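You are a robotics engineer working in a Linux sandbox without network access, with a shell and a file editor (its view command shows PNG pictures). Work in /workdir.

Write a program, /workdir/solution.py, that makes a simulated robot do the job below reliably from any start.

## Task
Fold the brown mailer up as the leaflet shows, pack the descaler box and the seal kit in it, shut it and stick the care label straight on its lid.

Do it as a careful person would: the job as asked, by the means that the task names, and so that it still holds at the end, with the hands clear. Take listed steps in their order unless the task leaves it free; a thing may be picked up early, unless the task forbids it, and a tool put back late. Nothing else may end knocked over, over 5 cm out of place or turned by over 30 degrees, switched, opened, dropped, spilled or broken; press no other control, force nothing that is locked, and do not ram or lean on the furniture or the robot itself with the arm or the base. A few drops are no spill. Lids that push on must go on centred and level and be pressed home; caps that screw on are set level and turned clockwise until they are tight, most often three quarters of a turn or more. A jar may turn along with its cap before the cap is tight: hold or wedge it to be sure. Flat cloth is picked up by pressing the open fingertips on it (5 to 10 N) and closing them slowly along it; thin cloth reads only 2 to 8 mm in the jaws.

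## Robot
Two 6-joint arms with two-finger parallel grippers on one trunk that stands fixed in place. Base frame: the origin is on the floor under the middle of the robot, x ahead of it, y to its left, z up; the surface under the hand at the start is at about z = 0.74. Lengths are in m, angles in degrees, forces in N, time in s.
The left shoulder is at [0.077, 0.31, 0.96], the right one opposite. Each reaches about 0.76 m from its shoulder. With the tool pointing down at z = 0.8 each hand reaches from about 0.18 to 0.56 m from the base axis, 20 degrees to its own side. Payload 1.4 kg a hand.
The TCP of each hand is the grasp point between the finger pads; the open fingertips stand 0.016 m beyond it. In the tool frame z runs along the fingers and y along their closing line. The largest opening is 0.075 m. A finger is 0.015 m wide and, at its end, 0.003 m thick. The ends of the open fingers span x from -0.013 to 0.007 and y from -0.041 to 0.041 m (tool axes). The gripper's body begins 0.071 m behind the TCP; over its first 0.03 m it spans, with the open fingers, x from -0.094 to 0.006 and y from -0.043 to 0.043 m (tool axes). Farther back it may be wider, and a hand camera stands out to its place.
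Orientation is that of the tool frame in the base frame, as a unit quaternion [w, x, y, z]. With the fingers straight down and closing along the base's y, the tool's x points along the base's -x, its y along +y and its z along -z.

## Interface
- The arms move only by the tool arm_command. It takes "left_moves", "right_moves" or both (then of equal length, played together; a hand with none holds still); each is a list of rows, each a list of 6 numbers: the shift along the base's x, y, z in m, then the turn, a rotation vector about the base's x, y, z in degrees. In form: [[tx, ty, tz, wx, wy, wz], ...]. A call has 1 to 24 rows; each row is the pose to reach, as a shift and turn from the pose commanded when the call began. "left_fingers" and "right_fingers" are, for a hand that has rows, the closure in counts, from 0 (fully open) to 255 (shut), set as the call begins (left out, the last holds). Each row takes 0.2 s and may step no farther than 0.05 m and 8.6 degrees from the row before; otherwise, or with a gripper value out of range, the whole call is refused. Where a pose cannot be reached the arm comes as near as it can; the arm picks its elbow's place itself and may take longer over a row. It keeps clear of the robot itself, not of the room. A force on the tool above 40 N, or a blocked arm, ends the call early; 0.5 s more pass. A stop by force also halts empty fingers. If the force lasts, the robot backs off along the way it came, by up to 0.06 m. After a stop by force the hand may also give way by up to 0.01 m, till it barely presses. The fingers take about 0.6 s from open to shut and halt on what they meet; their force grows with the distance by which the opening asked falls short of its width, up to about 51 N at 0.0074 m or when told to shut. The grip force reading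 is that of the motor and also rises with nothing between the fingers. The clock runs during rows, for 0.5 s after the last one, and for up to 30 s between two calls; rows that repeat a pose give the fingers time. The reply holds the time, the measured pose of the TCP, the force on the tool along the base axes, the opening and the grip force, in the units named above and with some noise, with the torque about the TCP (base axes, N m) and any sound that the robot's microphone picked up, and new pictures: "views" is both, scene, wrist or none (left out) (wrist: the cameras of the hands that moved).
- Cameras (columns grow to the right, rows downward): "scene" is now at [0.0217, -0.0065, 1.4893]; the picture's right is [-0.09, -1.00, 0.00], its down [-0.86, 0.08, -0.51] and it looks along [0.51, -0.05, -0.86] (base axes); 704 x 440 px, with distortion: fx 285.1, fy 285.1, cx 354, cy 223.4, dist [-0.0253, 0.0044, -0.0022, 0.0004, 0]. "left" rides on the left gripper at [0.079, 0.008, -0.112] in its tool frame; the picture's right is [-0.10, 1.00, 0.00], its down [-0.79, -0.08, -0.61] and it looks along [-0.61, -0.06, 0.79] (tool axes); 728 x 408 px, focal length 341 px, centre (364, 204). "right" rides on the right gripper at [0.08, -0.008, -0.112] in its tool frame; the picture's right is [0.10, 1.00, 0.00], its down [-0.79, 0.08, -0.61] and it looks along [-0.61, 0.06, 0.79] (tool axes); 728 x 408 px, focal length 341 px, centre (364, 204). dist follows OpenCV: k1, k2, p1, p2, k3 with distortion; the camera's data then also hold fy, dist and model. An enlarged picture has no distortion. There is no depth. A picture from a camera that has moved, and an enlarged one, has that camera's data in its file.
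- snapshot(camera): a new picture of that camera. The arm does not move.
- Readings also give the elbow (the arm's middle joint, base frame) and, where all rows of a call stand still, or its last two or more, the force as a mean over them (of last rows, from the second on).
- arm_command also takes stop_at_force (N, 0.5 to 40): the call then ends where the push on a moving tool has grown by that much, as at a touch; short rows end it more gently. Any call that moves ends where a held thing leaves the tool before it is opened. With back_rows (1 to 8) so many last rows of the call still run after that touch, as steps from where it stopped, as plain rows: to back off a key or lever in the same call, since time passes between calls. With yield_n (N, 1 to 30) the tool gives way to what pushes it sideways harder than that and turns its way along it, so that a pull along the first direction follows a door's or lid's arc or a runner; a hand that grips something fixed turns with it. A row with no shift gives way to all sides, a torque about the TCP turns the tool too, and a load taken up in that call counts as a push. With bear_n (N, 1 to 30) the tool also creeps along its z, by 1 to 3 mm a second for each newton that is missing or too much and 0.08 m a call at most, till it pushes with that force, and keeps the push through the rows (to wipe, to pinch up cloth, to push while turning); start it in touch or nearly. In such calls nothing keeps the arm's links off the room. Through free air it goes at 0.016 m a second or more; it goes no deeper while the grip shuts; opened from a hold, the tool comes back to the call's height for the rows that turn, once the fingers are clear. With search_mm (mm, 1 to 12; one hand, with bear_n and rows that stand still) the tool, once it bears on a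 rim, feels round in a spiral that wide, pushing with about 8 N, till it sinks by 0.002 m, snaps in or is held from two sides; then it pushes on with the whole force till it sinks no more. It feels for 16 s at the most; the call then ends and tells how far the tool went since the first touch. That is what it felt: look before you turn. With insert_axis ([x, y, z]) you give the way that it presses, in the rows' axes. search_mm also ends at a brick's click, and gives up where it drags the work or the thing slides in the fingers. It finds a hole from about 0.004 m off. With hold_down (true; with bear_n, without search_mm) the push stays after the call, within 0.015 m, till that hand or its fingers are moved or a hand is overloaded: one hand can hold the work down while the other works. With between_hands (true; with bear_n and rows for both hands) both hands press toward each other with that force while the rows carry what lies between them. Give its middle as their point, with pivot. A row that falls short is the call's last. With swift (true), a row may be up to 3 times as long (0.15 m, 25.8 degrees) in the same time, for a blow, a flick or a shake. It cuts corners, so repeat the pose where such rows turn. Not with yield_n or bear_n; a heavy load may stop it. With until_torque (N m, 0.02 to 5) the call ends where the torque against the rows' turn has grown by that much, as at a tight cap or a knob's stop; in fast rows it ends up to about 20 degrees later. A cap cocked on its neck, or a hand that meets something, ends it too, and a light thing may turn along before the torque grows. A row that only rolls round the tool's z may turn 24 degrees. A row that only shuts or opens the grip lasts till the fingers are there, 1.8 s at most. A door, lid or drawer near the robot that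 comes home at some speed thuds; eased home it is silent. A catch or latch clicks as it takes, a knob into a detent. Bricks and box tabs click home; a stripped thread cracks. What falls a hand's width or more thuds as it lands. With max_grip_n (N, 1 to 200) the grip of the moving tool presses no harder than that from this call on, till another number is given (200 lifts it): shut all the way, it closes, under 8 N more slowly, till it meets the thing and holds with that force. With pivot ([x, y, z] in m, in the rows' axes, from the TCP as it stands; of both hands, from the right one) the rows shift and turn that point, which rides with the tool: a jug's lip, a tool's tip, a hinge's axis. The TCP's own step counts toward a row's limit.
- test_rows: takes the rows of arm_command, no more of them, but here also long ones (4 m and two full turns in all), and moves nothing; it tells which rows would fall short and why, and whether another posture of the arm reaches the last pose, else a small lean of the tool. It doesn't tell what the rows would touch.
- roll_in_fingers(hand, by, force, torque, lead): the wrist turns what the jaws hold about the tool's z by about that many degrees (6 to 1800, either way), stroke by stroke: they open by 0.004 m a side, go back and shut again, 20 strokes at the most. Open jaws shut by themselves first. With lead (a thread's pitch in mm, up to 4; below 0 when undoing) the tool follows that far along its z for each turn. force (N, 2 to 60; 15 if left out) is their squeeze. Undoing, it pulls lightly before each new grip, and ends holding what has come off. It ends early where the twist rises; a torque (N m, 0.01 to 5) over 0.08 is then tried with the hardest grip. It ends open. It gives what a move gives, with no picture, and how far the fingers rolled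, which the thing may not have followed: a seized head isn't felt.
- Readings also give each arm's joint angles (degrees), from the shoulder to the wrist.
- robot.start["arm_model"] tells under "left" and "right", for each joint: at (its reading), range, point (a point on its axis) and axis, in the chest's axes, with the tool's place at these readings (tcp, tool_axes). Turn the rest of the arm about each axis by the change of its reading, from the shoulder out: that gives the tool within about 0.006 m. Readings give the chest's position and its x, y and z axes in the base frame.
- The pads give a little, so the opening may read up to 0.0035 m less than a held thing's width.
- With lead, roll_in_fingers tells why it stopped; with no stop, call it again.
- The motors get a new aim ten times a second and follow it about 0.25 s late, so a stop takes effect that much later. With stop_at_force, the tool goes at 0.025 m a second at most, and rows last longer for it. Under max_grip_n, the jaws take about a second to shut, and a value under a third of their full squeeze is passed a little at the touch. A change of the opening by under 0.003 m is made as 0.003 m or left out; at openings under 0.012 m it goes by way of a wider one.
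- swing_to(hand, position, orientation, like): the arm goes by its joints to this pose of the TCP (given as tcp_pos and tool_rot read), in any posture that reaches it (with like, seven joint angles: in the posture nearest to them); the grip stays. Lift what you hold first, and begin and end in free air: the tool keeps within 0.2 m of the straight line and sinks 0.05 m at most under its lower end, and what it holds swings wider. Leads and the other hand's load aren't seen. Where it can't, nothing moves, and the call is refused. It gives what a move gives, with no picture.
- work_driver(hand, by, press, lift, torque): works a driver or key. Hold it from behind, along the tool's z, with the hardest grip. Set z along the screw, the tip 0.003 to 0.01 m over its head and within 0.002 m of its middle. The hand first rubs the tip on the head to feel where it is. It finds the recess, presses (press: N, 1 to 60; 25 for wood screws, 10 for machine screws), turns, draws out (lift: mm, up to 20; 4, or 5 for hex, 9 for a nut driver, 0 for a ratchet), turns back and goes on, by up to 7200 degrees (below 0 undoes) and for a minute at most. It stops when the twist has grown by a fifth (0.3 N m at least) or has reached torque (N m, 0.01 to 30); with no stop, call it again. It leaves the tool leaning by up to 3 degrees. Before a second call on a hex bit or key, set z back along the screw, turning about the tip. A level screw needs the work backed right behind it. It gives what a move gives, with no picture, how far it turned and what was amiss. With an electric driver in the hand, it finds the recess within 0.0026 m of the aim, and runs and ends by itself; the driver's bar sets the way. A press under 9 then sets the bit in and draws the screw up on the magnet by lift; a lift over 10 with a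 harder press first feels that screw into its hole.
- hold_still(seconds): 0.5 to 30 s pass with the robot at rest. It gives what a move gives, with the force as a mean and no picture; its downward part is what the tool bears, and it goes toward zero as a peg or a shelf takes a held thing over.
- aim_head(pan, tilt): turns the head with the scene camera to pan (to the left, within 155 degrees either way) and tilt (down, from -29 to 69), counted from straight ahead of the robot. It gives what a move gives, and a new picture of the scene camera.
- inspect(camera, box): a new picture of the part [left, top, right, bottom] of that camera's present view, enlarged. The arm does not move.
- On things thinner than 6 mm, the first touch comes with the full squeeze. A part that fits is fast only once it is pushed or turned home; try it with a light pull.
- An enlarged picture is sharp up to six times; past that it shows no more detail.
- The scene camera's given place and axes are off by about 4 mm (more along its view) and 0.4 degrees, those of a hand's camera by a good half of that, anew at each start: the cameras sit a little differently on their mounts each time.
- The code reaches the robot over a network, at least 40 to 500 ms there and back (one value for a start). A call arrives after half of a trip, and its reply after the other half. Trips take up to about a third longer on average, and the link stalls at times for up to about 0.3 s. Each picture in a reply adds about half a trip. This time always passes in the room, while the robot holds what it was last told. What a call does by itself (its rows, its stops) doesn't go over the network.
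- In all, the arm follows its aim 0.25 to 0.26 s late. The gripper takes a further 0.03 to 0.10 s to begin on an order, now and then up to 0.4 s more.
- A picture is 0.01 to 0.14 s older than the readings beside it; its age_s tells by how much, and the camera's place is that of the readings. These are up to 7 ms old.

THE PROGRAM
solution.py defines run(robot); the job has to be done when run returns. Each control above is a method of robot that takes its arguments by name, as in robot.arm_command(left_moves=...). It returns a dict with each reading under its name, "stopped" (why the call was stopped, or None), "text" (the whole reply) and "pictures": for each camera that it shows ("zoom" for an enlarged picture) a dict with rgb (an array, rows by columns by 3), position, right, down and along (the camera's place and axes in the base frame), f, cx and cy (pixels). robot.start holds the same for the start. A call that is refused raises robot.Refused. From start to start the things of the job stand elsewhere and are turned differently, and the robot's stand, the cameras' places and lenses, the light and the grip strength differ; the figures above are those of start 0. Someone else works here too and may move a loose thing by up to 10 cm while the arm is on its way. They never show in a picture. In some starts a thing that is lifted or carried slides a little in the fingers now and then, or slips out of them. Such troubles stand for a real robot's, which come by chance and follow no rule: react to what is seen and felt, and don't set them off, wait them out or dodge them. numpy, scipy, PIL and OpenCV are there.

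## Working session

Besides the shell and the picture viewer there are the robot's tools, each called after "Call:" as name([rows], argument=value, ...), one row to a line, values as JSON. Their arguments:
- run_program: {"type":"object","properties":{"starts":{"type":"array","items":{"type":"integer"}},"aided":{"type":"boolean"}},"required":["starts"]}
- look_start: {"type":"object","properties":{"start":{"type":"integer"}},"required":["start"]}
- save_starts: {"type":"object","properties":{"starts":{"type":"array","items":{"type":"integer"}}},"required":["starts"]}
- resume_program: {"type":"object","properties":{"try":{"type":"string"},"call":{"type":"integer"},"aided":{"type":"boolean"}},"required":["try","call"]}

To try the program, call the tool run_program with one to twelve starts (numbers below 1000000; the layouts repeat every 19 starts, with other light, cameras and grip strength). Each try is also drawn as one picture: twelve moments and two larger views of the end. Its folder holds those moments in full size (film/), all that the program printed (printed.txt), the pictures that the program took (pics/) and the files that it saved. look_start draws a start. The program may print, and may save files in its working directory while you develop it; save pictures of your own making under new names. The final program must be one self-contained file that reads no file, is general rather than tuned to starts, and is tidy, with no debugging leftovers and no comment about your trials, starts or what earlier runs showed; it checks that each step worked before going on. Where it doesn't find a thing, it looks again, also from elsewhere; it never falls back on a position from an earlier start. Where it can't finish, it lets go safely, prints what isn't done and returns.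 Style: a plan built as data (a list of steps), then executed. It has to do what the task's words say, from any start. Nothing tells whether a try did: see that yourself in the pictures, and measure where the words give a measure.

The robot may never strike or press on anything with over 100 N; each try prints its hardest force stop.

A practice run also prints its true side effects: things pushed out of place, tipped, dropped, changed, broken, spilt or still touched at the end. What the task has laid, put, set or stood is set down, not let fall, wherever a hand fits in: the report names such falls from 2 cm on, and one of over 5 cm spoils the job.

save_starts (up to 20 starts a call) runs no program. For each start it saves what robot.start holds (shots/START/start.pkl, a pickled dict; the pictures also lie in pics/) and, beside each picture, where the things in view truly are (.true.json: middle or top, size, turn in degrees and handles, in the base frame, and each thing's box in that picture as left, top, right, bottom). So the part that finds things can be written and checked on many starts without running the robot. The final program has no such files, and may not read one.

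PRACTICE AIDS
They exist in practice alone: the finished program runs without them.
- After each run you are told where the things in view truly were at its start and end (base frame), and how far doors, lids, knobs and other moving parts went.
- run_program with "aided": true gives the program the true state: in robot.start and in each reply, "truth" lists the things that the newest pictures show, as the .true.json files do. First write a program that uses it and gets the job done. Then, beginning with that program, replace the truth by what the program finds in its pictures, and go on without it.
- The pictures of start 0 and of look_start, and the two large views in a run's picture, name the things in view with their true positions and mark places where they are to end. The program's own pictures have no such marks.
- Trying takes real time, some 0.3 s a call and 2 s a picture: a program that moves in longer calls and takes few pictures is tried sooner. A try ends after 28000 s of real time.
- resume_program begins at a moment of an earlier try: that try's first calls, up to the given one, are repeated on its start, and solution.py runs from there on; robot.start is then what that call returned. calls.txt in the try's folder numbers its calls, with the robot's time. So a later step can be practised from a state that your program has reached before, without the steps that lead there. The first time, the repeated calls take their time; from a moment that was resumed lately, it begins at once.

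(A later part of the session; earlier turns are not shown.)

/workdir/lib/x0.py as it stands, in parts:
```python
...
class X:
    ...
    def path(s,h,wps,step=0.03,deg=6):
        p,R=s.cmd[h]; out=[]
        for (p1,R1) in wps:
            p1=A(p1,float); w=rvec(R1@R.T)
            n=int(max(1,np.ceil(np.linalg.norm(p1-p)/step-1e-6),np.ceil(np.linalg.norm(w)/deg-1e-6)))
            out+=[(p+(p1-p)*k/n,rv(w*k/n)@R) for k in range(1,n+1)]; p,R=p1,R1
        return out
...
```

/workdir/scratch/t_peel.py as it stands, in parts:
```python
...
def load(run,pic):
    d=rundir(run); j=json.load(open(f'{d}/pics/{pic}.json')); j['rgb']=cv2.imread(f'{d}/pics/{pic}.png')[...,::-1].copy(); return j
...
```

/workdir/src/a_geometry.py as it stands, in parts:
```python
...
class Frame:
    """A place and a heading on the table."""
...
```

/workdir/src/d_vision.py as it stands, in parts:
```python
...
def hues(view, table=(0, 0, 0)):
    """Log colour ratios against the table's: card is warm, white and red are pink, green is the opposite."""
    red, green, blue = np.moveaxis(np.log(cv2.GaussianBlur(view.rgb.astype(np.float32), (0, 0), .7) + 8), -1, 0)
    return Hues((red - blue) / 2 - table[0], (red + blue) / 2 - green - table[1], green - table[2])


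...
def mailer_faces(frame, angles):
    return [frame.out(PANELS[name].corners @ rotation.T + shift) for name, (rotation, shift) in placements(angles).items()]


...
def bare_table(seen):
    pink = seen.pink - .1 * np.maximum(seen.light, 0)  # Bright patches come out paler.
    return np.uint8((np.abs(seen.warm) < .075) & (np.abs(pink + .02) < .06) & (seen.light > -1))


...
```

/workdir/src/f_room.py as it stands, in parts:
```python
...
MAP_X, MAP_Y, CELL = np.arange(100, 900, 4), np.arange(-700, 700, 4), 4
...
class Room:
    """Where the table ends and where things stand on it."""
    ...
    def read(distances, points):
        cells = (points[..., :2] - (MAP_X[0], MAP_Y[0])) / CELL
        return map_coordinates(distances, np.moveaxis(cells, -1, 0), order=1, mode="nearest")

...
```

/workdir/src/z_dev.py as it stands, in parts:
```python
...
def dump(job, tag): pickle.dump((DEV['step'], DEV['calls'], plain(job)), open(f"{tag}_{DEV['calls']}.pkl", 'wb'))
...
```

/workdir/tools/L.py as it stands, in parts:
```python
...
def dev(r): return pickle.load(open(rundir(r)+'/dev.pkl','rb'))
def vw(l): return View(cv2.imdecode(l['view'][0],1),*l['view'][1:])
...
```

```bash
cd /workdir; cat src/f_room.py; python3 - <<'E'
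exec(open('/workdir/tools/L.py').read())
D=dev('130.600'); R=D['rooms']; print(len(R))
ims=[]
for r in (R[2],R[-1]):
    v=vw(r); ims.append(v.rgb[...,::-1])
print([i.shape for i in ims])
k=pickle.load(open('runs/131_start600/k_s18.pkl','rb')); cv2.imwrite('scratch/v1.png', k['view'][0][...,::-1])
cv2.imwrite('scratch/v2.png', np.vstack(ims))
E
```

```text
# ---------------------------------------------------------------- room to work

MAP_X, MAP_Y, CELL = np.arange(100, 900, 4), np.arange(-700, 700, 4), 4
TRUNK_FRONT, TRUNK_TOP, SHOULDER_RADIUS = 172, 105, 60
GRIPPER = FINGERTIP + vec(*[(x, way * half, -back) for way in (1, -1) for x, half, back in (
    (0, 3, 0), (-20, 6, 16), (-45, 14, 46), (-75, 21, 64), (7, 23, 71), (-94, 43, 80), (-45, 43, 87), (7, 43, 87),
    (-94, 43, 117), (7, 43, 117), (58, 25, 107), (100, 25, 107), (100, 25, 150))])
BLANK_RIM = np.vstack([edge_blends([BLANK], 9)[0] @ BLANK, BLANK])
LID_UP_RIM = BLANK_RIM[BLANK_RIM[:, 1] < 50]
TRAY_RIM = grid(np.linspace(-81, 81, 7), [-47, 47], [0])
Poses = namedtuple("Poses", "tcp tool force point")
Stage = namedtuple("Stage", "rim poses")


def signed_distance(mask):
    """Distance to a region of the map, below zero inside it."""
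    return CELL * (distance_transform_edt(~mask) - distance_transform_edt(mask))


def strain(margins):
    """Grows steeply as margins, in mm, run out."""
    margins = np.asarray(margins)
    return np.where(margins > 0, np.exp(-np.abs(margins) / 8), 1 - margins / 4).sum()


def poses_of(moves, side):
    """The waypoints of one hand in these moves."""
    ways = [way for each in moves for way in each.ways.get(side, []) if isinstance(way, Way)]
    at, tool, force, point = map(np.array, zip(*(for_hand(way, side) for way in ways)))
    return Poses(at - apply(tool, point), tool, force, point)


class Room:
    """Where the table ends and where things stand on it."""

    def __init__(self, view, table, mailer, goods, label):
        seen, cells = hues(view, table), grid(MAP_X, MAP_Y, [0])

        def on_map(mask):
            return np.uint8(view.sample(np.float32(mask), view.project(cells)) > .5).reshape(len(MAP_X), len(MAP_Y))

        def near(frame, half_length, half_width):
            return (np.abs(frame.into(cells)[:, :2]) < (half_length, half_width)).all(1).reshape(bare.shape)

        bare = on_map(bare_table(seen))
        top = np.maximum.accumulate(outline(bare)) > 0
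        self.to_edge = signed_distance(~top)
        things = (self.to_edge > 8) & (bare == 0) & (cv2.dilate(on_map(cover(view, mailer)), np.ones((3, 3))) == 0)
        things = cv2.morphologyEx(np.uint8(things), cv2.MORPH_OPEN, np.ones((3, 3))) > 0
        if label:
            things |= near(label, LABEL.length / 2, LABEL.width / 2)
        low = np.any([near(frame, 70, 60) for frame in goods] + [np.zeros_like(things)], 0)
        self.to_board, self.to_tall_things = signed_distance(things & low), signed_distance(things & ~low)
        self.board_shift = np.zeros(3)

    def with_board_shifted(self, shift):
        room = copy(self)
        room.board_shift = shift
        return room

    @staticmethod
    def read(distances, points):
        cells = (points[..., :2] - (MAP_X[0], MAP_Y[0])) / CELL
        return map_coordinates(distances, np.moveaxis(cells, -1, 0), order=1, mode="nearest")

    def to_things(self, points):
        return np.minimum(self.read(self.to_tall_things, points), self.read(self.to_board, points - self.board_shift))

    def on_table(self, points):
        return self.read(self.to_edge, points) > 3

    def hand_margins(self, arm, poses, frame):
        """What these poses leave to the joints' limits, the trunk, low things and tall things."""
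        tcp, tool = frame.out(poses.tcp), frame.axes @ poses.tool
        joints = arm.joints_for(tcp, tool)
        # The robot keeps clear of its trunk by where the hand is sent to, so the first newtons of each push have to fit in.
        force = poses.force * FULL_PUSH / np.maximum(np.linalg.norm(poses.force, axis=1, keepdims=True), FULL_PUSH)
        sent = arm.forward(joints + arm.give(joints, force @ frame.axes.T, poses.point))
        body, read_body = (at[:, None] + GRIPPER @ axes.transpose(0, 2, 1) for at, axes in ((tcp, tool), sent))
        read_body = np.where(np.isnan(read_body), body, read_body)
        body[:, :2] += apply(tool, poses.point - FINGERTIP)[:, None]
        height, from_shoulder = body[..., 2], np.linalg.norm((read_body - arm.base)[..., :2], axis=-1)
        return vec(arm.margin(joints).min(),
                   min(np.maximum(read_body[..., 0] - TRUNK_FRONT, read_body[..., 2] - TRUNK_TOP).min(), from_shoulder.min() - SHOULDER_RADIUS),
                   np.maximum(self.to_things(body) - 6, height - 30).min(),
                   np.maximum(self.read(self.to_tall_things, body) - 8, height - 80).min())

    def front_overhang(self, frame):
        """How far the front wall's edge stands out over the table's, where it is lifted."""
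        return -self.read(self.to_edge, frame.out([FRONT_FLAP.pad(0, 0).at]))[0]

    def mailer_margins(self, rim, frame):
        overhang = self.front_overhang(frame)
        # The card may get wedged under a leaning thing, whose foot lies nearer than it looks.
        return vec(min(self.to_things(frame.out(rim)).min() - 8, self.read(self.to_tall_things, frame.out(rim)).min() - 18),
                   self.read(self.to_edge, frame.out(vec((-205, -25, 0), (205, -25, 0), (-80, -46, 0), (80, -46, 0)))).min(),
                   max(-overhang - 6, overhang - 8))

    def hand_strain(self, arms, moves, frame, reaching_for_a_thing=False):
        sides = {side for each in moves for side in each.ways}
        return sum(strain(self.hand_margins(arms[side], poses_of(moves, side), frame)[:2 if reaching_for_a_thing else 4])
                   for side in sides)

    def work_strain(self, arms, stages, frame):
        """The strain of the next stage of the work, and a little of the later ones', for which the mailer can be moved again."""
        strains = [strain(self.mailer_margins(rim, frame)) + sum(strain(self.hand_margins(arms[side], poses[side], frame)) for side in HAND)
                   for rim, poses in stages]
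        return strains[0] + np.log1p(strains[1:]).sum() / 2

    def work_place(self, arms, stages, now):
        """Where the mailer should lie for these stages of the work, and the strain that is left there."""
        def score(pose):
            return -self.work_strain(arms, stages, Frame(*pose)) - now.gap_to(Frame(*pose)) / 500

        seeds = sorted(grid([345, 375, 405], np.arange(-120, 81, 40), [-100, -90, -80]), key=score)[-3:]
        place = Frame(*max((climb(score, seed, (2, 3, 1)) for seed in [now.pose, *seeds]), key=lambda found: found[1])[0])
        return place, self.work_strain(arms, stages, place)

    def edge_to_shove(self, arms, board, blank, stages):
        """The board's edge to push on where the board lies on the blank or crowds these stages of the work, else None."""
        def strain_after(edge):
            shift = -SHOVE * edge.axes @ X
            rim = board.out(grid(np.linspace(-.5, .5, 5) * BOARD.length, np.linspace(-.5, .5, 3) * BOARD.width, [0])) + shift
            return (self.with_board_shifted(shift).work_place(arms, stages, blank)[1] + self.best_shove(arms, edge)[0]
                    + strain([self.read(self.to_tall_things, rim).min(), self.read(self.to_edge, rim).min()]))

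        ways = sorted(ways_off_blank(board, blank), key=lambda way: way[1])
        if ways[0][1] > 9:
            return ways[0][0]
        now = self.work_place(arms, stages, blank)[1]
        strains = {edge: strain_after(edge) for edge, distance in ways if distance < SHOVE and now > 1.8}
        return min((edge for edge in strains if strains[edge] < now - .8), key=strains.get, default=None)

    def best_pin(self, arms, side, blank, force):
        """The way of pressing on the flat blank that leaves a hand the most room; in the frame AHEAD."""
        spots = [spot for spot in blank.out(grid([-110, -35, 35, 110], [0], [0]).tolist() + [(0, 140, 0)]) if self.read(self.to_edge, spot[None]) > 20]
        pins = [pin_down(side, AHEAD.into(spot) * (side, 1, 1), lean, force) for spot in spots for lean in (0, -22)]
        return min(pins, key=lambda moves: self.hand_strain(arms, moves, AHEAD))

    def best_shove(self, arms, edge, height=2):
        shoves = [shove_board(tilt, height) for tilt in (0, 8, -12)]
        return min(((self.hand_strain(arms, moves, edge, True), moves) for moves in shoves), key=lambda each: each[0])

    def slide_path(self, rim, start, goal):
        """Poses close together along which the mailer slides past the things on the table."""
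        first, last = (frame.shifted(*BLANK_MIDDLE[:2]).pose for frame in (start, goal))
        shares, knots = np.linspace(0, 1, 25), np.linspace(0, 1, 5)

        def along(vias, end):
            return np.column_stack([np.interp(shares, knots, column) for column in np.vstack([first, vias.reshape(3, 3), end]).T])

        def score(vias, end):
            poses = along(vias, end)
            rims = poses[:, None] * (1, 1, 0) + (rim - BLANK_MIDDLE) @ turn(Z, poses[:, 2]).transpose(0, 2, 1)
            strains = [strain([things, edge - 70]) for things, edge in
                       zip(self.to_things(rims).min(1), self.read(self.to_edge, poses))]
            steps = np.linalg.norm(np.diff(poses, axis=0) * (1, 1, 2), axis=1)
            return -steps @ (1 + np.convolve(strains, (1, 1), "valid")) - steps @ steps / 20

        turning = wrap(last[2] - first[2])
        ends = [vec(*last[:2], first[2] + each) for each in (turning, turning - 360 * np.sign(turning)) if abs(each) < 260]
        vias, _, end = max(((*climb(lambda vias: score(vias, end), np.linspace(first, end, 5)[1:4].ravel(), (3, 3, 2) * 3), end)
                            for end in ends), key=lambda found: found[1])
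        return [Frame(*pose).shifted(*-BLANK_MIDDLE[:2]) for pose in along(vias, end)]

    def best_stroke(self, arms, path, flat):
        """The way of dragging the mailer along a path that leaves the hands the most room."""
        def stroke_strain(spots, leans):
            tracks = np.array([frame.out(spots) for frame in path])
            margins = [(tracks[:, 1, 1] - tracks[:, 0, 1]).min() - 150, self.read(self.to_edge, tracks).min() - 10]
            moves = dragging(path, spots, leans, tilt)
            hands = [self.hand_margins(arms[side], poses_of(moves, side), AHEAD) for side in HAND]
            return strain(np.concatenate([margins, *hands])) - sum(leans) / 500 - np.ptp(tracks[len(path) // 2, :, 1]) / 1000

        pairs = ((110, 0), (-110, 0)), ((0, -70), (0, 160)), ((110, -10), (-50, 140)), ((-110, -10), (50, 140))
        pairs, tilt = (pairs, 10) if flat else ([((126, 0), (-126, 0))], 30)
        choices = [(vec((*pair[way], 2.5), (*pair[1 - way], 2.5)), leans) for pair in pairs for way in (0, 1)
                   for leans in ((0, 0), (0, -22), (-22, 0), (-22, -22))]
        return dragging(path, *min(choices, key=lambda choice: stroke_strain(*choice)), tilt)

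    def free_spot(self, arms, mailer, lean):
        """A bare place left of the mailer where goods can be set down and taken again by a hand that leans well over."""
        def spot_strain(spot):
            rim = spot.out(grid([-45, 0, 45], [-45, 0, 45], [0]))
            margins = self.to_things(rim).min(), self.read(self.to_edge, rim).min(), -mailer.into(rim)[:, 0].max() - 130
            return strain(margins) + self.hand_strain(arms, take_goods(LEFT, 0, lean) + take_goods(LEFT, 0, -33), spot)

        return min((Frame(x, y, -90) for x, y in grid(np.arange(280, 560, 20), np.arange(60, 460, 20))), key=spot_strain)

    def label_grip_and_place(self, arms, label, now):
        """The grip on the label and the place of the shut mailer that leave the hands the most room."""
        def peel_strain(grip):
            moves = grip.approach(FEEDER.height * Z) + grip.peel(FEEDER.height * Z)
            return self.hand_strain(arms, moves, label, True) + grip.slope / 20 + abs(grip.swing) / 80

        def best_place(grip):
            moves = grip.lay(LABEL_ON_LID) + press_label(LEFT, LABEL_ON_LID)
            poses = {side: poses_of(moves, side) for side in HAND}

            def score(pose):
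                goal = Frame(*pose)
                rim = goal.out(TRAY_RIM)
                margins = [self.hand_margins(arms[side], poses[side], goal) for side in HAND]
                margins.append([self.to_things(rim).min() - 10, self.read(self.to_edge, rim).min() - 10])
                return -strain(np.concatenate(margins)) - self.hand_strain(arms, carrying(now, goal), now) - now.gap_to(goal) / 500

            pose, top = climb(score, now.pose + (25, 0, 20), (4, 4, 2))
            return top - peel_strain(grip), grip, Frame(*pose)

        grips = [min((LabelGrip(swing, slope) for slope in (16, 22, 28, 34, 40, 46)), key=peel_strain) for swing in (-15, 0, 15, 28)]
        return max(map(best_place, grips), key=lambda found: found[0])[1:]


def board_under(goods):
    """The board, while the goods still lie side by side on it."""
    first, second = (frame.origin for frame in goods)
    return abs(np.linalg.norm(second - first) - BOARD.length / 2) < 20 and Frame(*(first + second)[:2] / 2, heading(second - first))


def ways_off_blank(board, blank):
    """Yields each edge of the board, and how far the board has to be pushed by it to be clear of the blank."""
    for quarter, (length, width) in enumerate([BOARD[:2], BOARD[1::-1]] * 2):
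        edge = board.shifted(0, 0, 90 * quarter).shifted(length / 2, 0)
        rim = edge.into(blank.out(BLANK_RIM))
        yield edge, 7 - rim[np.abs(rim[:, 1]) < width / 2 + 3, 0].min(initial=7)


def dragging(path, spots, leans, tilt):
    """Both hands press on spots of the blank and drag it along a path; in the frame AHEAD."""
    stages = {}
    for side, spot, lean in zip(HAND, spots, leans):
        tool = aim(0, tilt, lean)
        track = np.array([AHEAD.into(frame.out(spot)) for frame in path]) * (side, 1, 1)
        track += (track - track[0]) * (.05 + 3 / max(np.linalg.norm(track[-1] - track[0]), 6))
        steps = np.gradient(track, axis=0)
        pulls = 3 * steps / max(np.linalg.norm(steps, axis=1).mean(), 10 / len(track)) - 4 * Z
        stages[side] = ([Way(track[0] + 90 * Z, tool)], [Way(track[0] + 6 * Z, tool)], [Way(track[0], tool), Way(track[0], tool, -4 * Z)],
                        [Way(at, tool, pull) for at, pull in zip(track, pulls)] + [Way(track[-1], tool, -Z), 30],
                        [Way(track[-1] + (60, 0, 110), aim(0, 22, lean))])
    return [Move({side: stages[side][k] for side in HAND}, 0, step) for k, step in enumerate((25, 25, 3, 8, 25))]


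6
[(442, 704, 3), (442, 704, 3)]
```

View /workdir/scratch/v2.png

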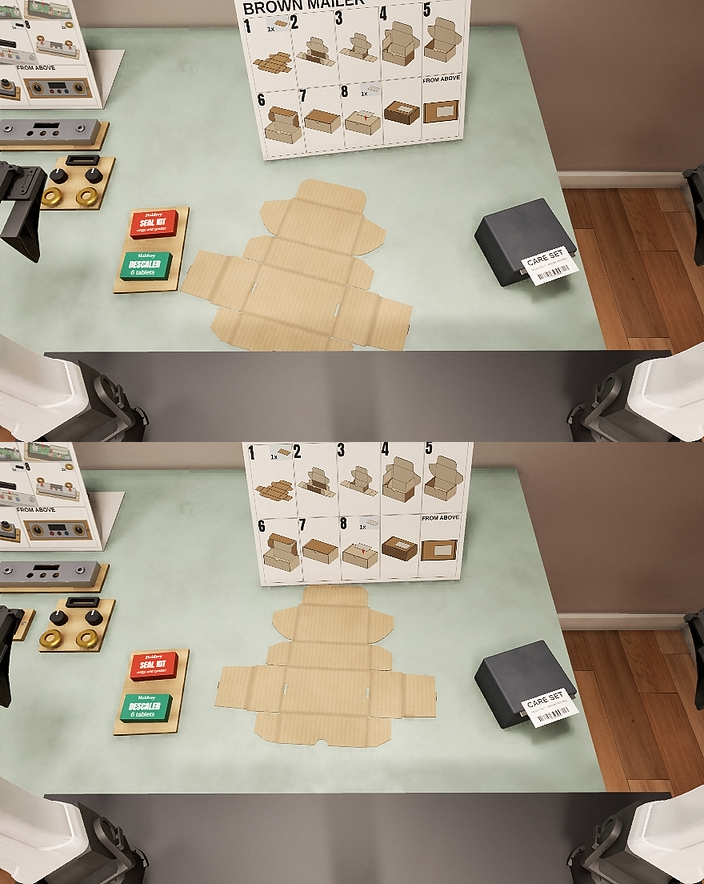

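```bash
cd /workdir; sed -n '/^def table_hue/,/^def cover/p;/^def hues/,/^def [a-z_]*(/p;/^def bare_table/,/^def [a-z_]*(/p;/^def outline/,/^def [a-z_]*(/p' src/d_vision.py | awk '!s[$0]++ || $0==""' | head -80; cat > scratch/t_map.py <<'E'
exec(open('/workdir/tools/L.py').read())
ims=[]
for r in sys.argv[1:]:
    r,_,k=r.partition(':')
    D=dev(r); R=D['rooms'][int(k or 1)]; v=vw(R); seen=hues(v,R['table']); b=bare_table(seen)
    im=v.rgb[...,::-1].copy(); im[b==0]=(im[b==0]*.5+(0,0,110)).astype(np.uint8); cv2.putText(im,r,(5,430),0,.6,(255,255,255)); ims.append(im[:440,:704])
while len(ims)%2: ims.append(ims[0]*0)
cv2.imwrite('scratch/v1.png', np.vstack([np.hstack(ims[i:i+2]) for i in range(0,len(ims),2)]))
E
python3 scratch/t_map.py 130.600:2 118.410:2 122.448:2 130.601
```

```text
def hues(view, table=(0, 0, 0)):
    """Log colour ratios against the table's: card is warm, white and red are pink, green is the opposite."""
    red, green, blue = np.moveaxis(np.log(cv2.GaussianBlur(view.rgb.astype(np.float32), (0, 0), .7) + 8), -1, 0)
    return Hues((red - blue) / 2 - table[0], (red + blue) / 2 - green - table[1], green - table[2])


def table_hue(view):
    """The commonest colour in front of the robot."""
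    pixels = view.project(grid(np.arange(330, 620, 8), np.arange(-450, 450, 8), [0]))
    samples = np.column_stack([view.sample(image, pixels) for image in hues(view)])
    samples = samples[samples[:, 2] > np.nanpercentile(samples[:, 2], 80) - .5]
    votes = (np.linalg.norm(samples[::20, None, :2] - samples[:, :2], axis=2) < .025).sum(1)
    return np.median(samples[np.linalg.norm(samples[:, :2] - samples[::20][votes.argmax(), :2], axis=1) < .03], 0)


def ramp(values, middle, width):
    return np.clip((values - middle) / width, -1, 1)


def card_evidence(seen):
    """1 on card, -1 on the table, 0 on whatever may hide either."""
    lit = (seen.light > -1) | ((seen.warm > .15) & (seen.pink < .05))
    return ramp(seen.warm, .075, .04) * (lit & (np.abs(seen.pink) < .04 + np.abs(seen.warm) / 4))


def lit_warmth(view):
    seen = hues(view)
    return np.where(seen.light > 4.2, seen.warm, np.nan)


def block_faces(frame, block, bottom):
    low, high = (frame.out(rectangle(block.length, block.width, z)) for z in (bottom, bottom + block.height))
    return [high] + [vec(low[k - 1], low[k], high[k], high[k - 1]) for k in range(4 if block.height else 0)]


def mailer_faces(frame, angles):
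    return [frame.out(PANELS[name].corners @ rotation.T + shift) for name, (rotation, shift) in placements(angles).items()]


def cover(view, faces):
def bare_table(seen):
    pink = seen.pink - .1 * np.maximum(seen.light, 0)  # Bright patches come out paler.
    return np.uint8((np.abs(seen.warm) < .075) & (np.abs(pink + .02) < .06) & (seen.light > -1))


def outline(mask):
    """The filled convex outline round the large patches of a mask."""
    _, regions, sizes, _ = cv2.connectedComponentsWithStats(cv2.morphologyEx(mask, cv2.MORPH_OPEN, np.ones((5, 5))))
    areas = sizes[regions, cv2.CC_STAT_AREA] * (regions > 0)
    wide = cv2.findNonZero(np.uint8(areas > areas.max() / 6))
    if wide is None:
        raise Trouble("the table is not to be seen")
    return cv2.fillConvexPoly(0 * mask, cv2.convexHull(wide), 1)


def densest(view, evidence, width, z):
```

View /workdir/scratch/v1.png

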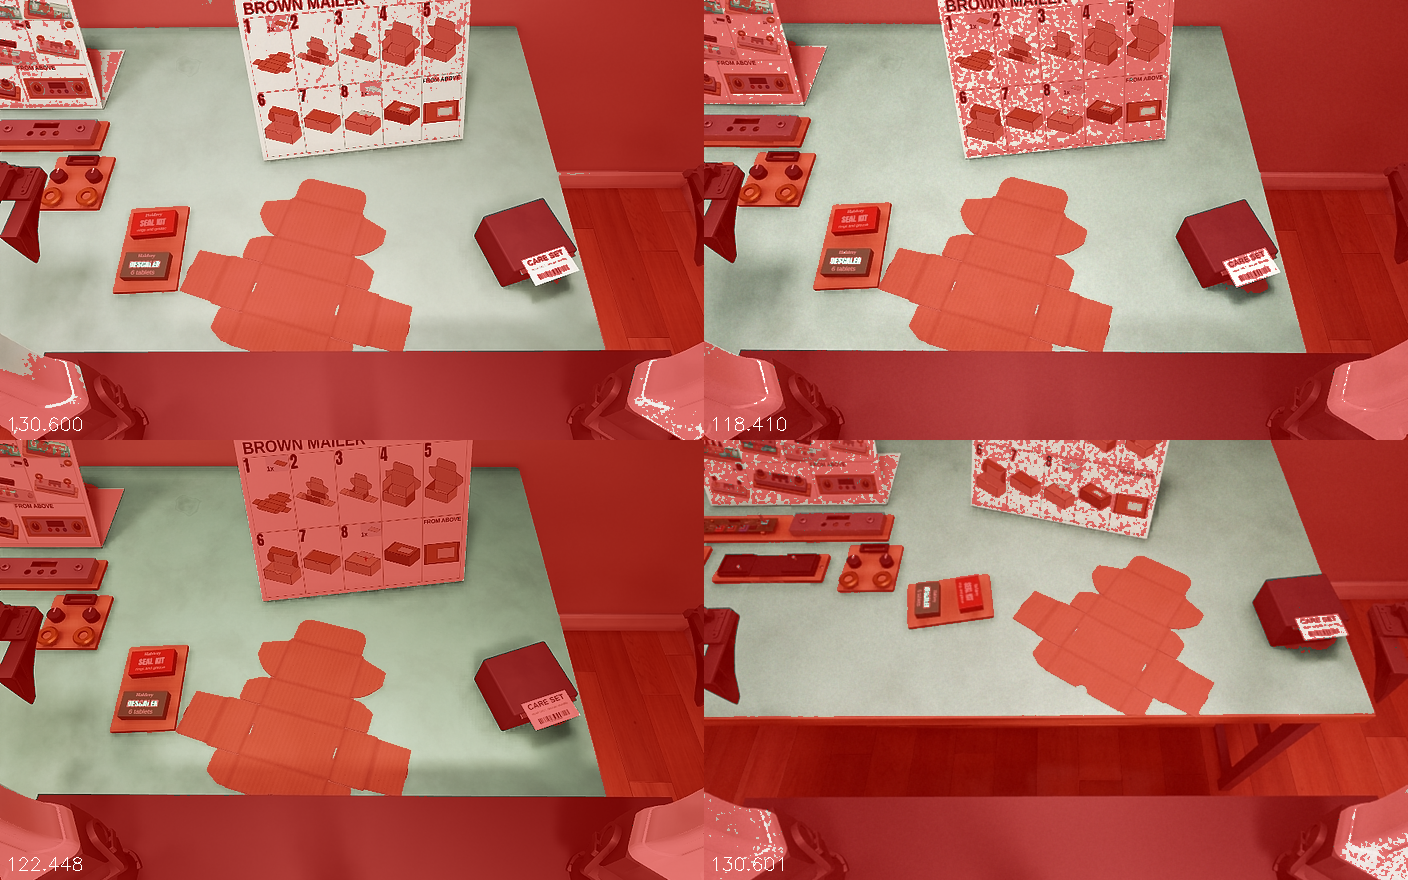

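```bash
cd /workdir; sed -n 1,16p src/a_geometry.py; python3 - <<'E'
exec(open('/workdir/tools/L.py').read())
import glob
out=[]
for d in sorted(glob.glob('runs/1[0-3][0-9]_start*')+glob.glob('runs/09[0-9]_start*')):
    if not os.path.exists(d+'/dev.pkl') or os.path.getsize(d+'/dev.pkl')<1e5: continue
    D=pickle.load(open(d+'/dev.pkl','rb'))
    if not D.get('rooms') or len(D['rooms'])<2 or D['log'][0][0]!=1: continue
    s=int(d.split('start')[1])
    if s in [o[0] for o in out]: continue
    out.append((s,D['rooms'][1]))
print(len(out)); pickle.dump(out,open('scratch/rooms.pkl','wb'))
E
cat > scratch/t_bare.py <<'E'
exec(open('/workdir/tools/L.py').read())
from scipy import ndimage
old=bare_table
def new(seen):
    alike=old(seen)
    smooth=alike&(cv2.morphologyEx(seen.light,cv2.MORPH_GRADIENT,np.ones((3,3)))<THR)
    count,regions=cv2.connectedComponents(smooth,connectivity=4)
    greenish=ndimage.mean(seen.pink,regions,range(count))<.02
    return alike&cv2.dilate(smooth*greenish[regions],np.ones((7,7)))
THR=float(sys.argv[1])
R=sorted(pickle.load(open('scratch/rooms.pkl','rb')),key=lambda o:(o[0]%19,o[0]))
if len(sys.argv)>2:
    ims=[]
    for s,r in R:
        if str(s) not in sys.argv[2:]: continue
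        v=vw(r); b=new(hues(v,r['table'])); im=v.rgb[...,::-1].copy(); im[b==0]=(im[b==0]*.5+(0,0,110)).astype(np.uint8); cv2.putText(im,str(s),(5,430),0,.6,(255,255,255)); ims.append(im[:440,:704])
    while len(ims)%2: ims.append(ims[0]*0)
    cv2.imwrite('scratch/v1.png', np.vstack([np.hstack(ims[i:i+2]) for i in range(0,len(ims),2)])); sys.exit()
last=None
for s,r in R:
    v=vw(r); f=Frame(*r['frame']); o=[]; M=[]
    for fn in (old,new):
        bare_table=fn; room=Room(v,r['table'],mailer_faces(f,{}),[Frame(*g) for g in r['goods']],r['label'] is not None and Frame(*r['label'])); M.append(room)
        t=room.to_tall_things<0; ys=(MAP_Y>-200)&(MAP_Y<120); xs=MAP_X>500
        first=[MAP_X[xs][c.argmax()] for c in t[xs][:,ys].T if c.any()]
        o.append(int(np.percentile(first,30)) if first else 0)
    near=(MAP_X<540)[:,None]&(np.abs(MAP_Y)<450)
    extra=((np.minimum(M[1].to_tall_things,M[1].to_board)<0)&(np.minimum(M[0].to_tall_things,M[0].to_board)>4)&near).sum()
    if s%19!=last: print(f'\nL{s%19}',end=''); last=s%19
    print(f" {s}:{o[0]}>{o[1]}"+(f"+{extra}" if extra else '')+(f"E{np.abs(M[0].to_edge-M[1].to_edge)[near].max():.0f}" if np.abs(M[0].to_edge-M[1].to_edge)[near].max()>4.1 else ''),end='')
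E
python3 scratch/t_bare.py .1
```

```text
"""Folds a card mailer with two arms, packs it, shuts it and sticks a label on its lid.

Lengths are in mm, with z counted from the table top, and angles in degrees.
The mailer's frame has u along its length to the right and v toward its lid.
"""
import re
from collections import namedtuple
from contextlib import suppress
from copy import copy
from itertools import islice

import cv2
import numpy as np
from scipy.ndimage import distance_transform_edt, map_coordinates
from scipy.optimize import least_squares
from scipy.spatial.transform import Rotation
92

L0 0:641>641+22 209:700>644+82 304:648>644+1 323:700>641+17 342:641>641+10 418:636>636+4 437:641>640+14 456:632>632 608:633>633+3
L1 210:756>736+75 305:749>748+10 324:764>742+15 400:747>736+1 419:747>743+6 609:816>745+188
L2 2:676>676+5 192:680>676 306:680>680 325:673>668+7 344:684>680+5 401:680>672+7 420:680>673+3 439:736>681+24 458:681>676+3 477:676>669+6 496:676>672+4 515:673>672+9 610:677>671+2
L3 3:756>756 193:760>753+15 212:757>756 307:824>760+2 402:765>757 611:764>764
L4 4:732>732+26 308:728>725+17 403:724>724+17 422:788>732+21 1011:724>724+5
L5 195:776>776+137 309:699>696+15 404:704>704+41
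L6 196:764>704+6E15 405:704>704+28
L7 216:768>712+57 406:704>696
L8 198:748>741+3 407:760>740+10
L9 199:724>708+16 313:764>708+6 408:716>704+11 427:764>708+16
L10 10:628>624+25 409:632>630+7
L11 11:597>596+8 220:596>592+7 315:604>600+7 334:604>600+5 410:608>600+62 429:628>600+3 448:600>593+5 600:660>604+74
L12 12:836>784 411:780>780+1 601:837>776
L13 13:680>676+10 222:736>676+13 412:732>680+21 602:680>677+1
L14 204:640>636+2 318:640>640 413:636>636 603:644>644+3
L15 15:704>704+4 224:764>704 414:700>696+8 604:704>696+2
L16 16:836>768+2 415:764>764+2 605:764>760+1
L17 17:716>716+5 340:716>712+19 416:743>716+111 606:713>712+17
L18 208:640>636+12 227:664>636+2 322:704>639+8 341:644>637+6 417:704>637 455:632>628+13 474:636>633+5 607:640>632
```

```bash
cd /workdir; python3 scratch/t_bare.py .1 609 195 416 209 600 196
```

```text
(no output)
```

View /workdir/scratch/v1.png

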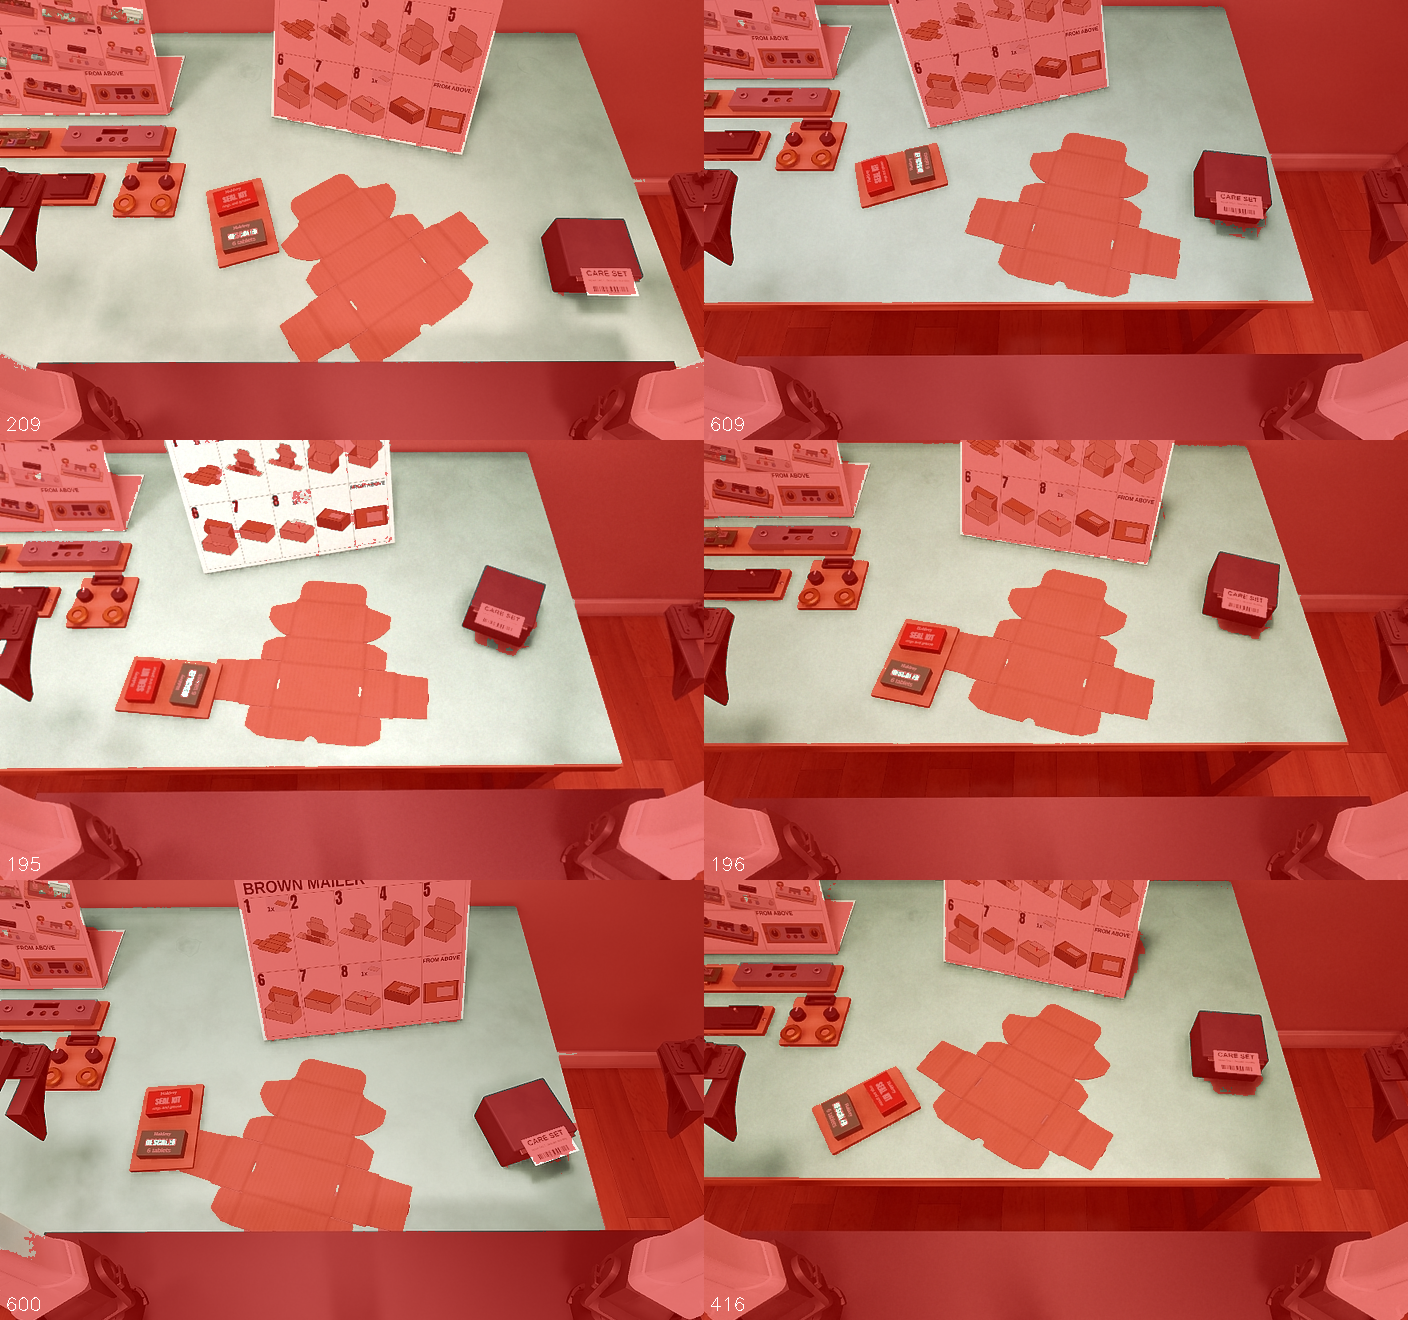

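```bash
cd /workdir; python3 - <<'E'
s=open('scratch/t_bare.py').read()
s=s.replace("""    count,regions=cv2.connectedComponents(smooth,connectivity=4)
    greenish=ndimage.mean(seen.pink,regions,range(count))<.02
""","""    count,regions,sizes,_=cv2.connectedComponentsWithStats(smooth,connectivity=4)
    areas=sizes[:,4]
    greenish=(ndimage.mean(seen.pink+seen.light/4,regions,range(count))<.03)|(areas>areas[1:].max()/3)
""").replace("cv2.morphologyEx(seen.light,","cv2.morphologyEx(np.exp(seen.light),")
open('scratch/t_bare.py','w').write(s)
E
python3 scratch/t_bare.py .09
```

```text
L0 0:641>641+23 209:700>644+83 304:648>644+1 323:700>641+22 342:641>641+13 418:636>636+3 437:641>641+14 456:632>632 608:633>633+3
L1 210:756>743+72 305:749>749 324:764>744+9 400:747>747 419:747>747 609:816>749+179
L2 2:676>676+11 192:680>676+11 306:680>680+6 325:673>673+12 344:684>684+8 401:680>676+12 420:680>675+11 439:736>681+30 458:681>680+15 477:676>672+6 496:676>676+5 515:673>673+9 610:677>673+8
L3 3:756>756+6 193:760>760+12 212:757>757+7 307:824>764 402:765>760+4 611:764>764+3
L4 4:732>732+20 308:728>728+2 403:724>724+5 422:788>735+18 1011:724>724+3
L5 195:776>704+135 309:699>699+8 404:704>704+26
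L6 196:764>704+4 405:704>704+16
L7 216:768>712+52 406:704>704+2
L8 198:748>741+3 407:760>740+15
L9 199:724>708+6 313:764>708 408:716>715+6 427:764>708+6
L10 10:628>628+8 409:632>632+10
L11 11:597>597+8 220:596>593+7 315:604>600+7 334:604>601+6 410:608>600+55 429:628>604+2 448:600>600+5 600:660>608+74
L12 12:836>784 411:780>780 601:837>784+15
L13 13:680>676+10 222:736>676+14 412:732>684+25 602:680>680+7
L14 204:640>640+4 318:640>640 413:636>636+12 603:644>644+8
L15 15:704>704+6 224:764>704+5 414:700>696+10 604:704>704+2
L16 16:836>768 415:764>764+5 605:764>764+5
L17 17:716>716+2 340:716>713+10 416:743>716+100 606:713>712+16
L18 208:640>636+12 227:664>637+14 322:704>643+11 341:644>644+6 417:704>637+2 455:632>628+13 474:636>636+12 607:640>632
```

```bash
cd /workdir; wc -l src/*.py; cat scratch/t_bare.py; cat mk.sh
```

```text
   222 src/a_geometry.py
   158 src/b_arm.py
   233 src/c_motion.py
   318 src/d_vision.py
   489 src/e_moves.py
   242 src/f_room.py
   517 src/g_job.py
   129 src/z_dev.py
  2308 total
exec(open('/workdir/tools/L.py').read())
from scipy import ndimage
old=bare_table
def new(seen):
    alike=old(seen)
    smooth=alike&(cv2.morphologyEx(np.exp(seen.light),cv2.MORPH_GRADIENT,np.ones((3,3)))<THR)
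    count,regions,sizes,_=cv2.connectedComponentsWithStats(smooth,connectivity=4)
    areas=sizes[:,4]
    greenish=(ndimage.mean(seen.pink+seen.light/4,regions,range(count))<.03)|(areas>areas[1:].max()/3)
    return alike&cv2.dilate(smooth*greenish[regions],np.ones((7,7)))
THR=float(sys.argv[1])
R=sorted(pickle.load(open('scratch/rooms.pkl','rb')),key=lambda o:(o[0]%19,o[0]))
if len(sys.argv)>2:
    ims=[]
    for s,r in R:
        if str(s) not in sys.argv[2:]: continue
        v=vw(r); b=new(hues(v,r['table'])); im=v.rgb[...,::-1].copy(); im[b==0]=(im[b==0]*.5+(0,0,110)).astype(np.uint8); cv2.putText(im,str(s),(5,430),0,.6,(255,255,255)); ims.append(im[:440,:704])
    while len(ims)%2: ims.append(ims[0]*0)
    cv2.imwrite('scratch/v1.png', np.vstack([np.hstack(ims[i:i+2]) for i in range(0,len(ims),2)])); sys.exit()
last=None
for s,r in R:
    v=vw(r); f=Frame(*r['frame']); o=[]; M=[]
    for fn in (old,new):
        bare_table=fn; room=Room(v,r['table'],mailer_faces(f,{}),[Frame(*g) for g in r['goods']],r['label'] is not None and Frame(*r['label'])); M.append(room)
        t=room.to_tall_things<0; ys=(MAP_Y>-200)&(MAP_Y<120); xs=MAP_X>500
        first=[MAP_X[xs][c.argmax()] for c in t[xs][:,ys].T if c.any()]
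        o.append(int(np.percentile(first,30)) if first else 0)
    near=(MAP_X<540)[:,None]&(np.abs(MAP_Y)<450)
    extra=((np.minimum(M[1].to_tall_things,M[1].to_board)<0)&(np.minimum(M[0].to_tall_things,M[0].to_board)>4)&near).sum()
    if s%19!=last: print(f'\nL{s%19}',end=''); last=s%19
    print(f" {s}:{o[0]}>{o[1]}"+(f"+{extra}" if extra else '')+(f"E{np.abs(M[0].to_edge-M[1].to_edge)[near].max():.0f}" if np.abs(M[0].to_edge-M[1].to_edge)[near].max()>4.1 else ''),end='')
#!/bin/bash
# mk.sh [resume.pkl] [from] [until] [experiment.py]  -> development solution.py
cd /workdir; cat src/[a-y]_*.py src/z_dev.py > solution.py
python3 - "$1" "$2" "$3" >> solution.py <<'P'
import sys; print(f"RESUME, FROM, UNTIL, PAD = {sys.argv[1]!r}, {sys.argv[2]!r}, {sys.argv[3]!r}, {__import__("os").environ.get("PAD", 0)}")
P
[ -n "$4" ] && cat "$4" >> solution.py
python3 -c "exec(open('/workdir/solution.py').read())"
```

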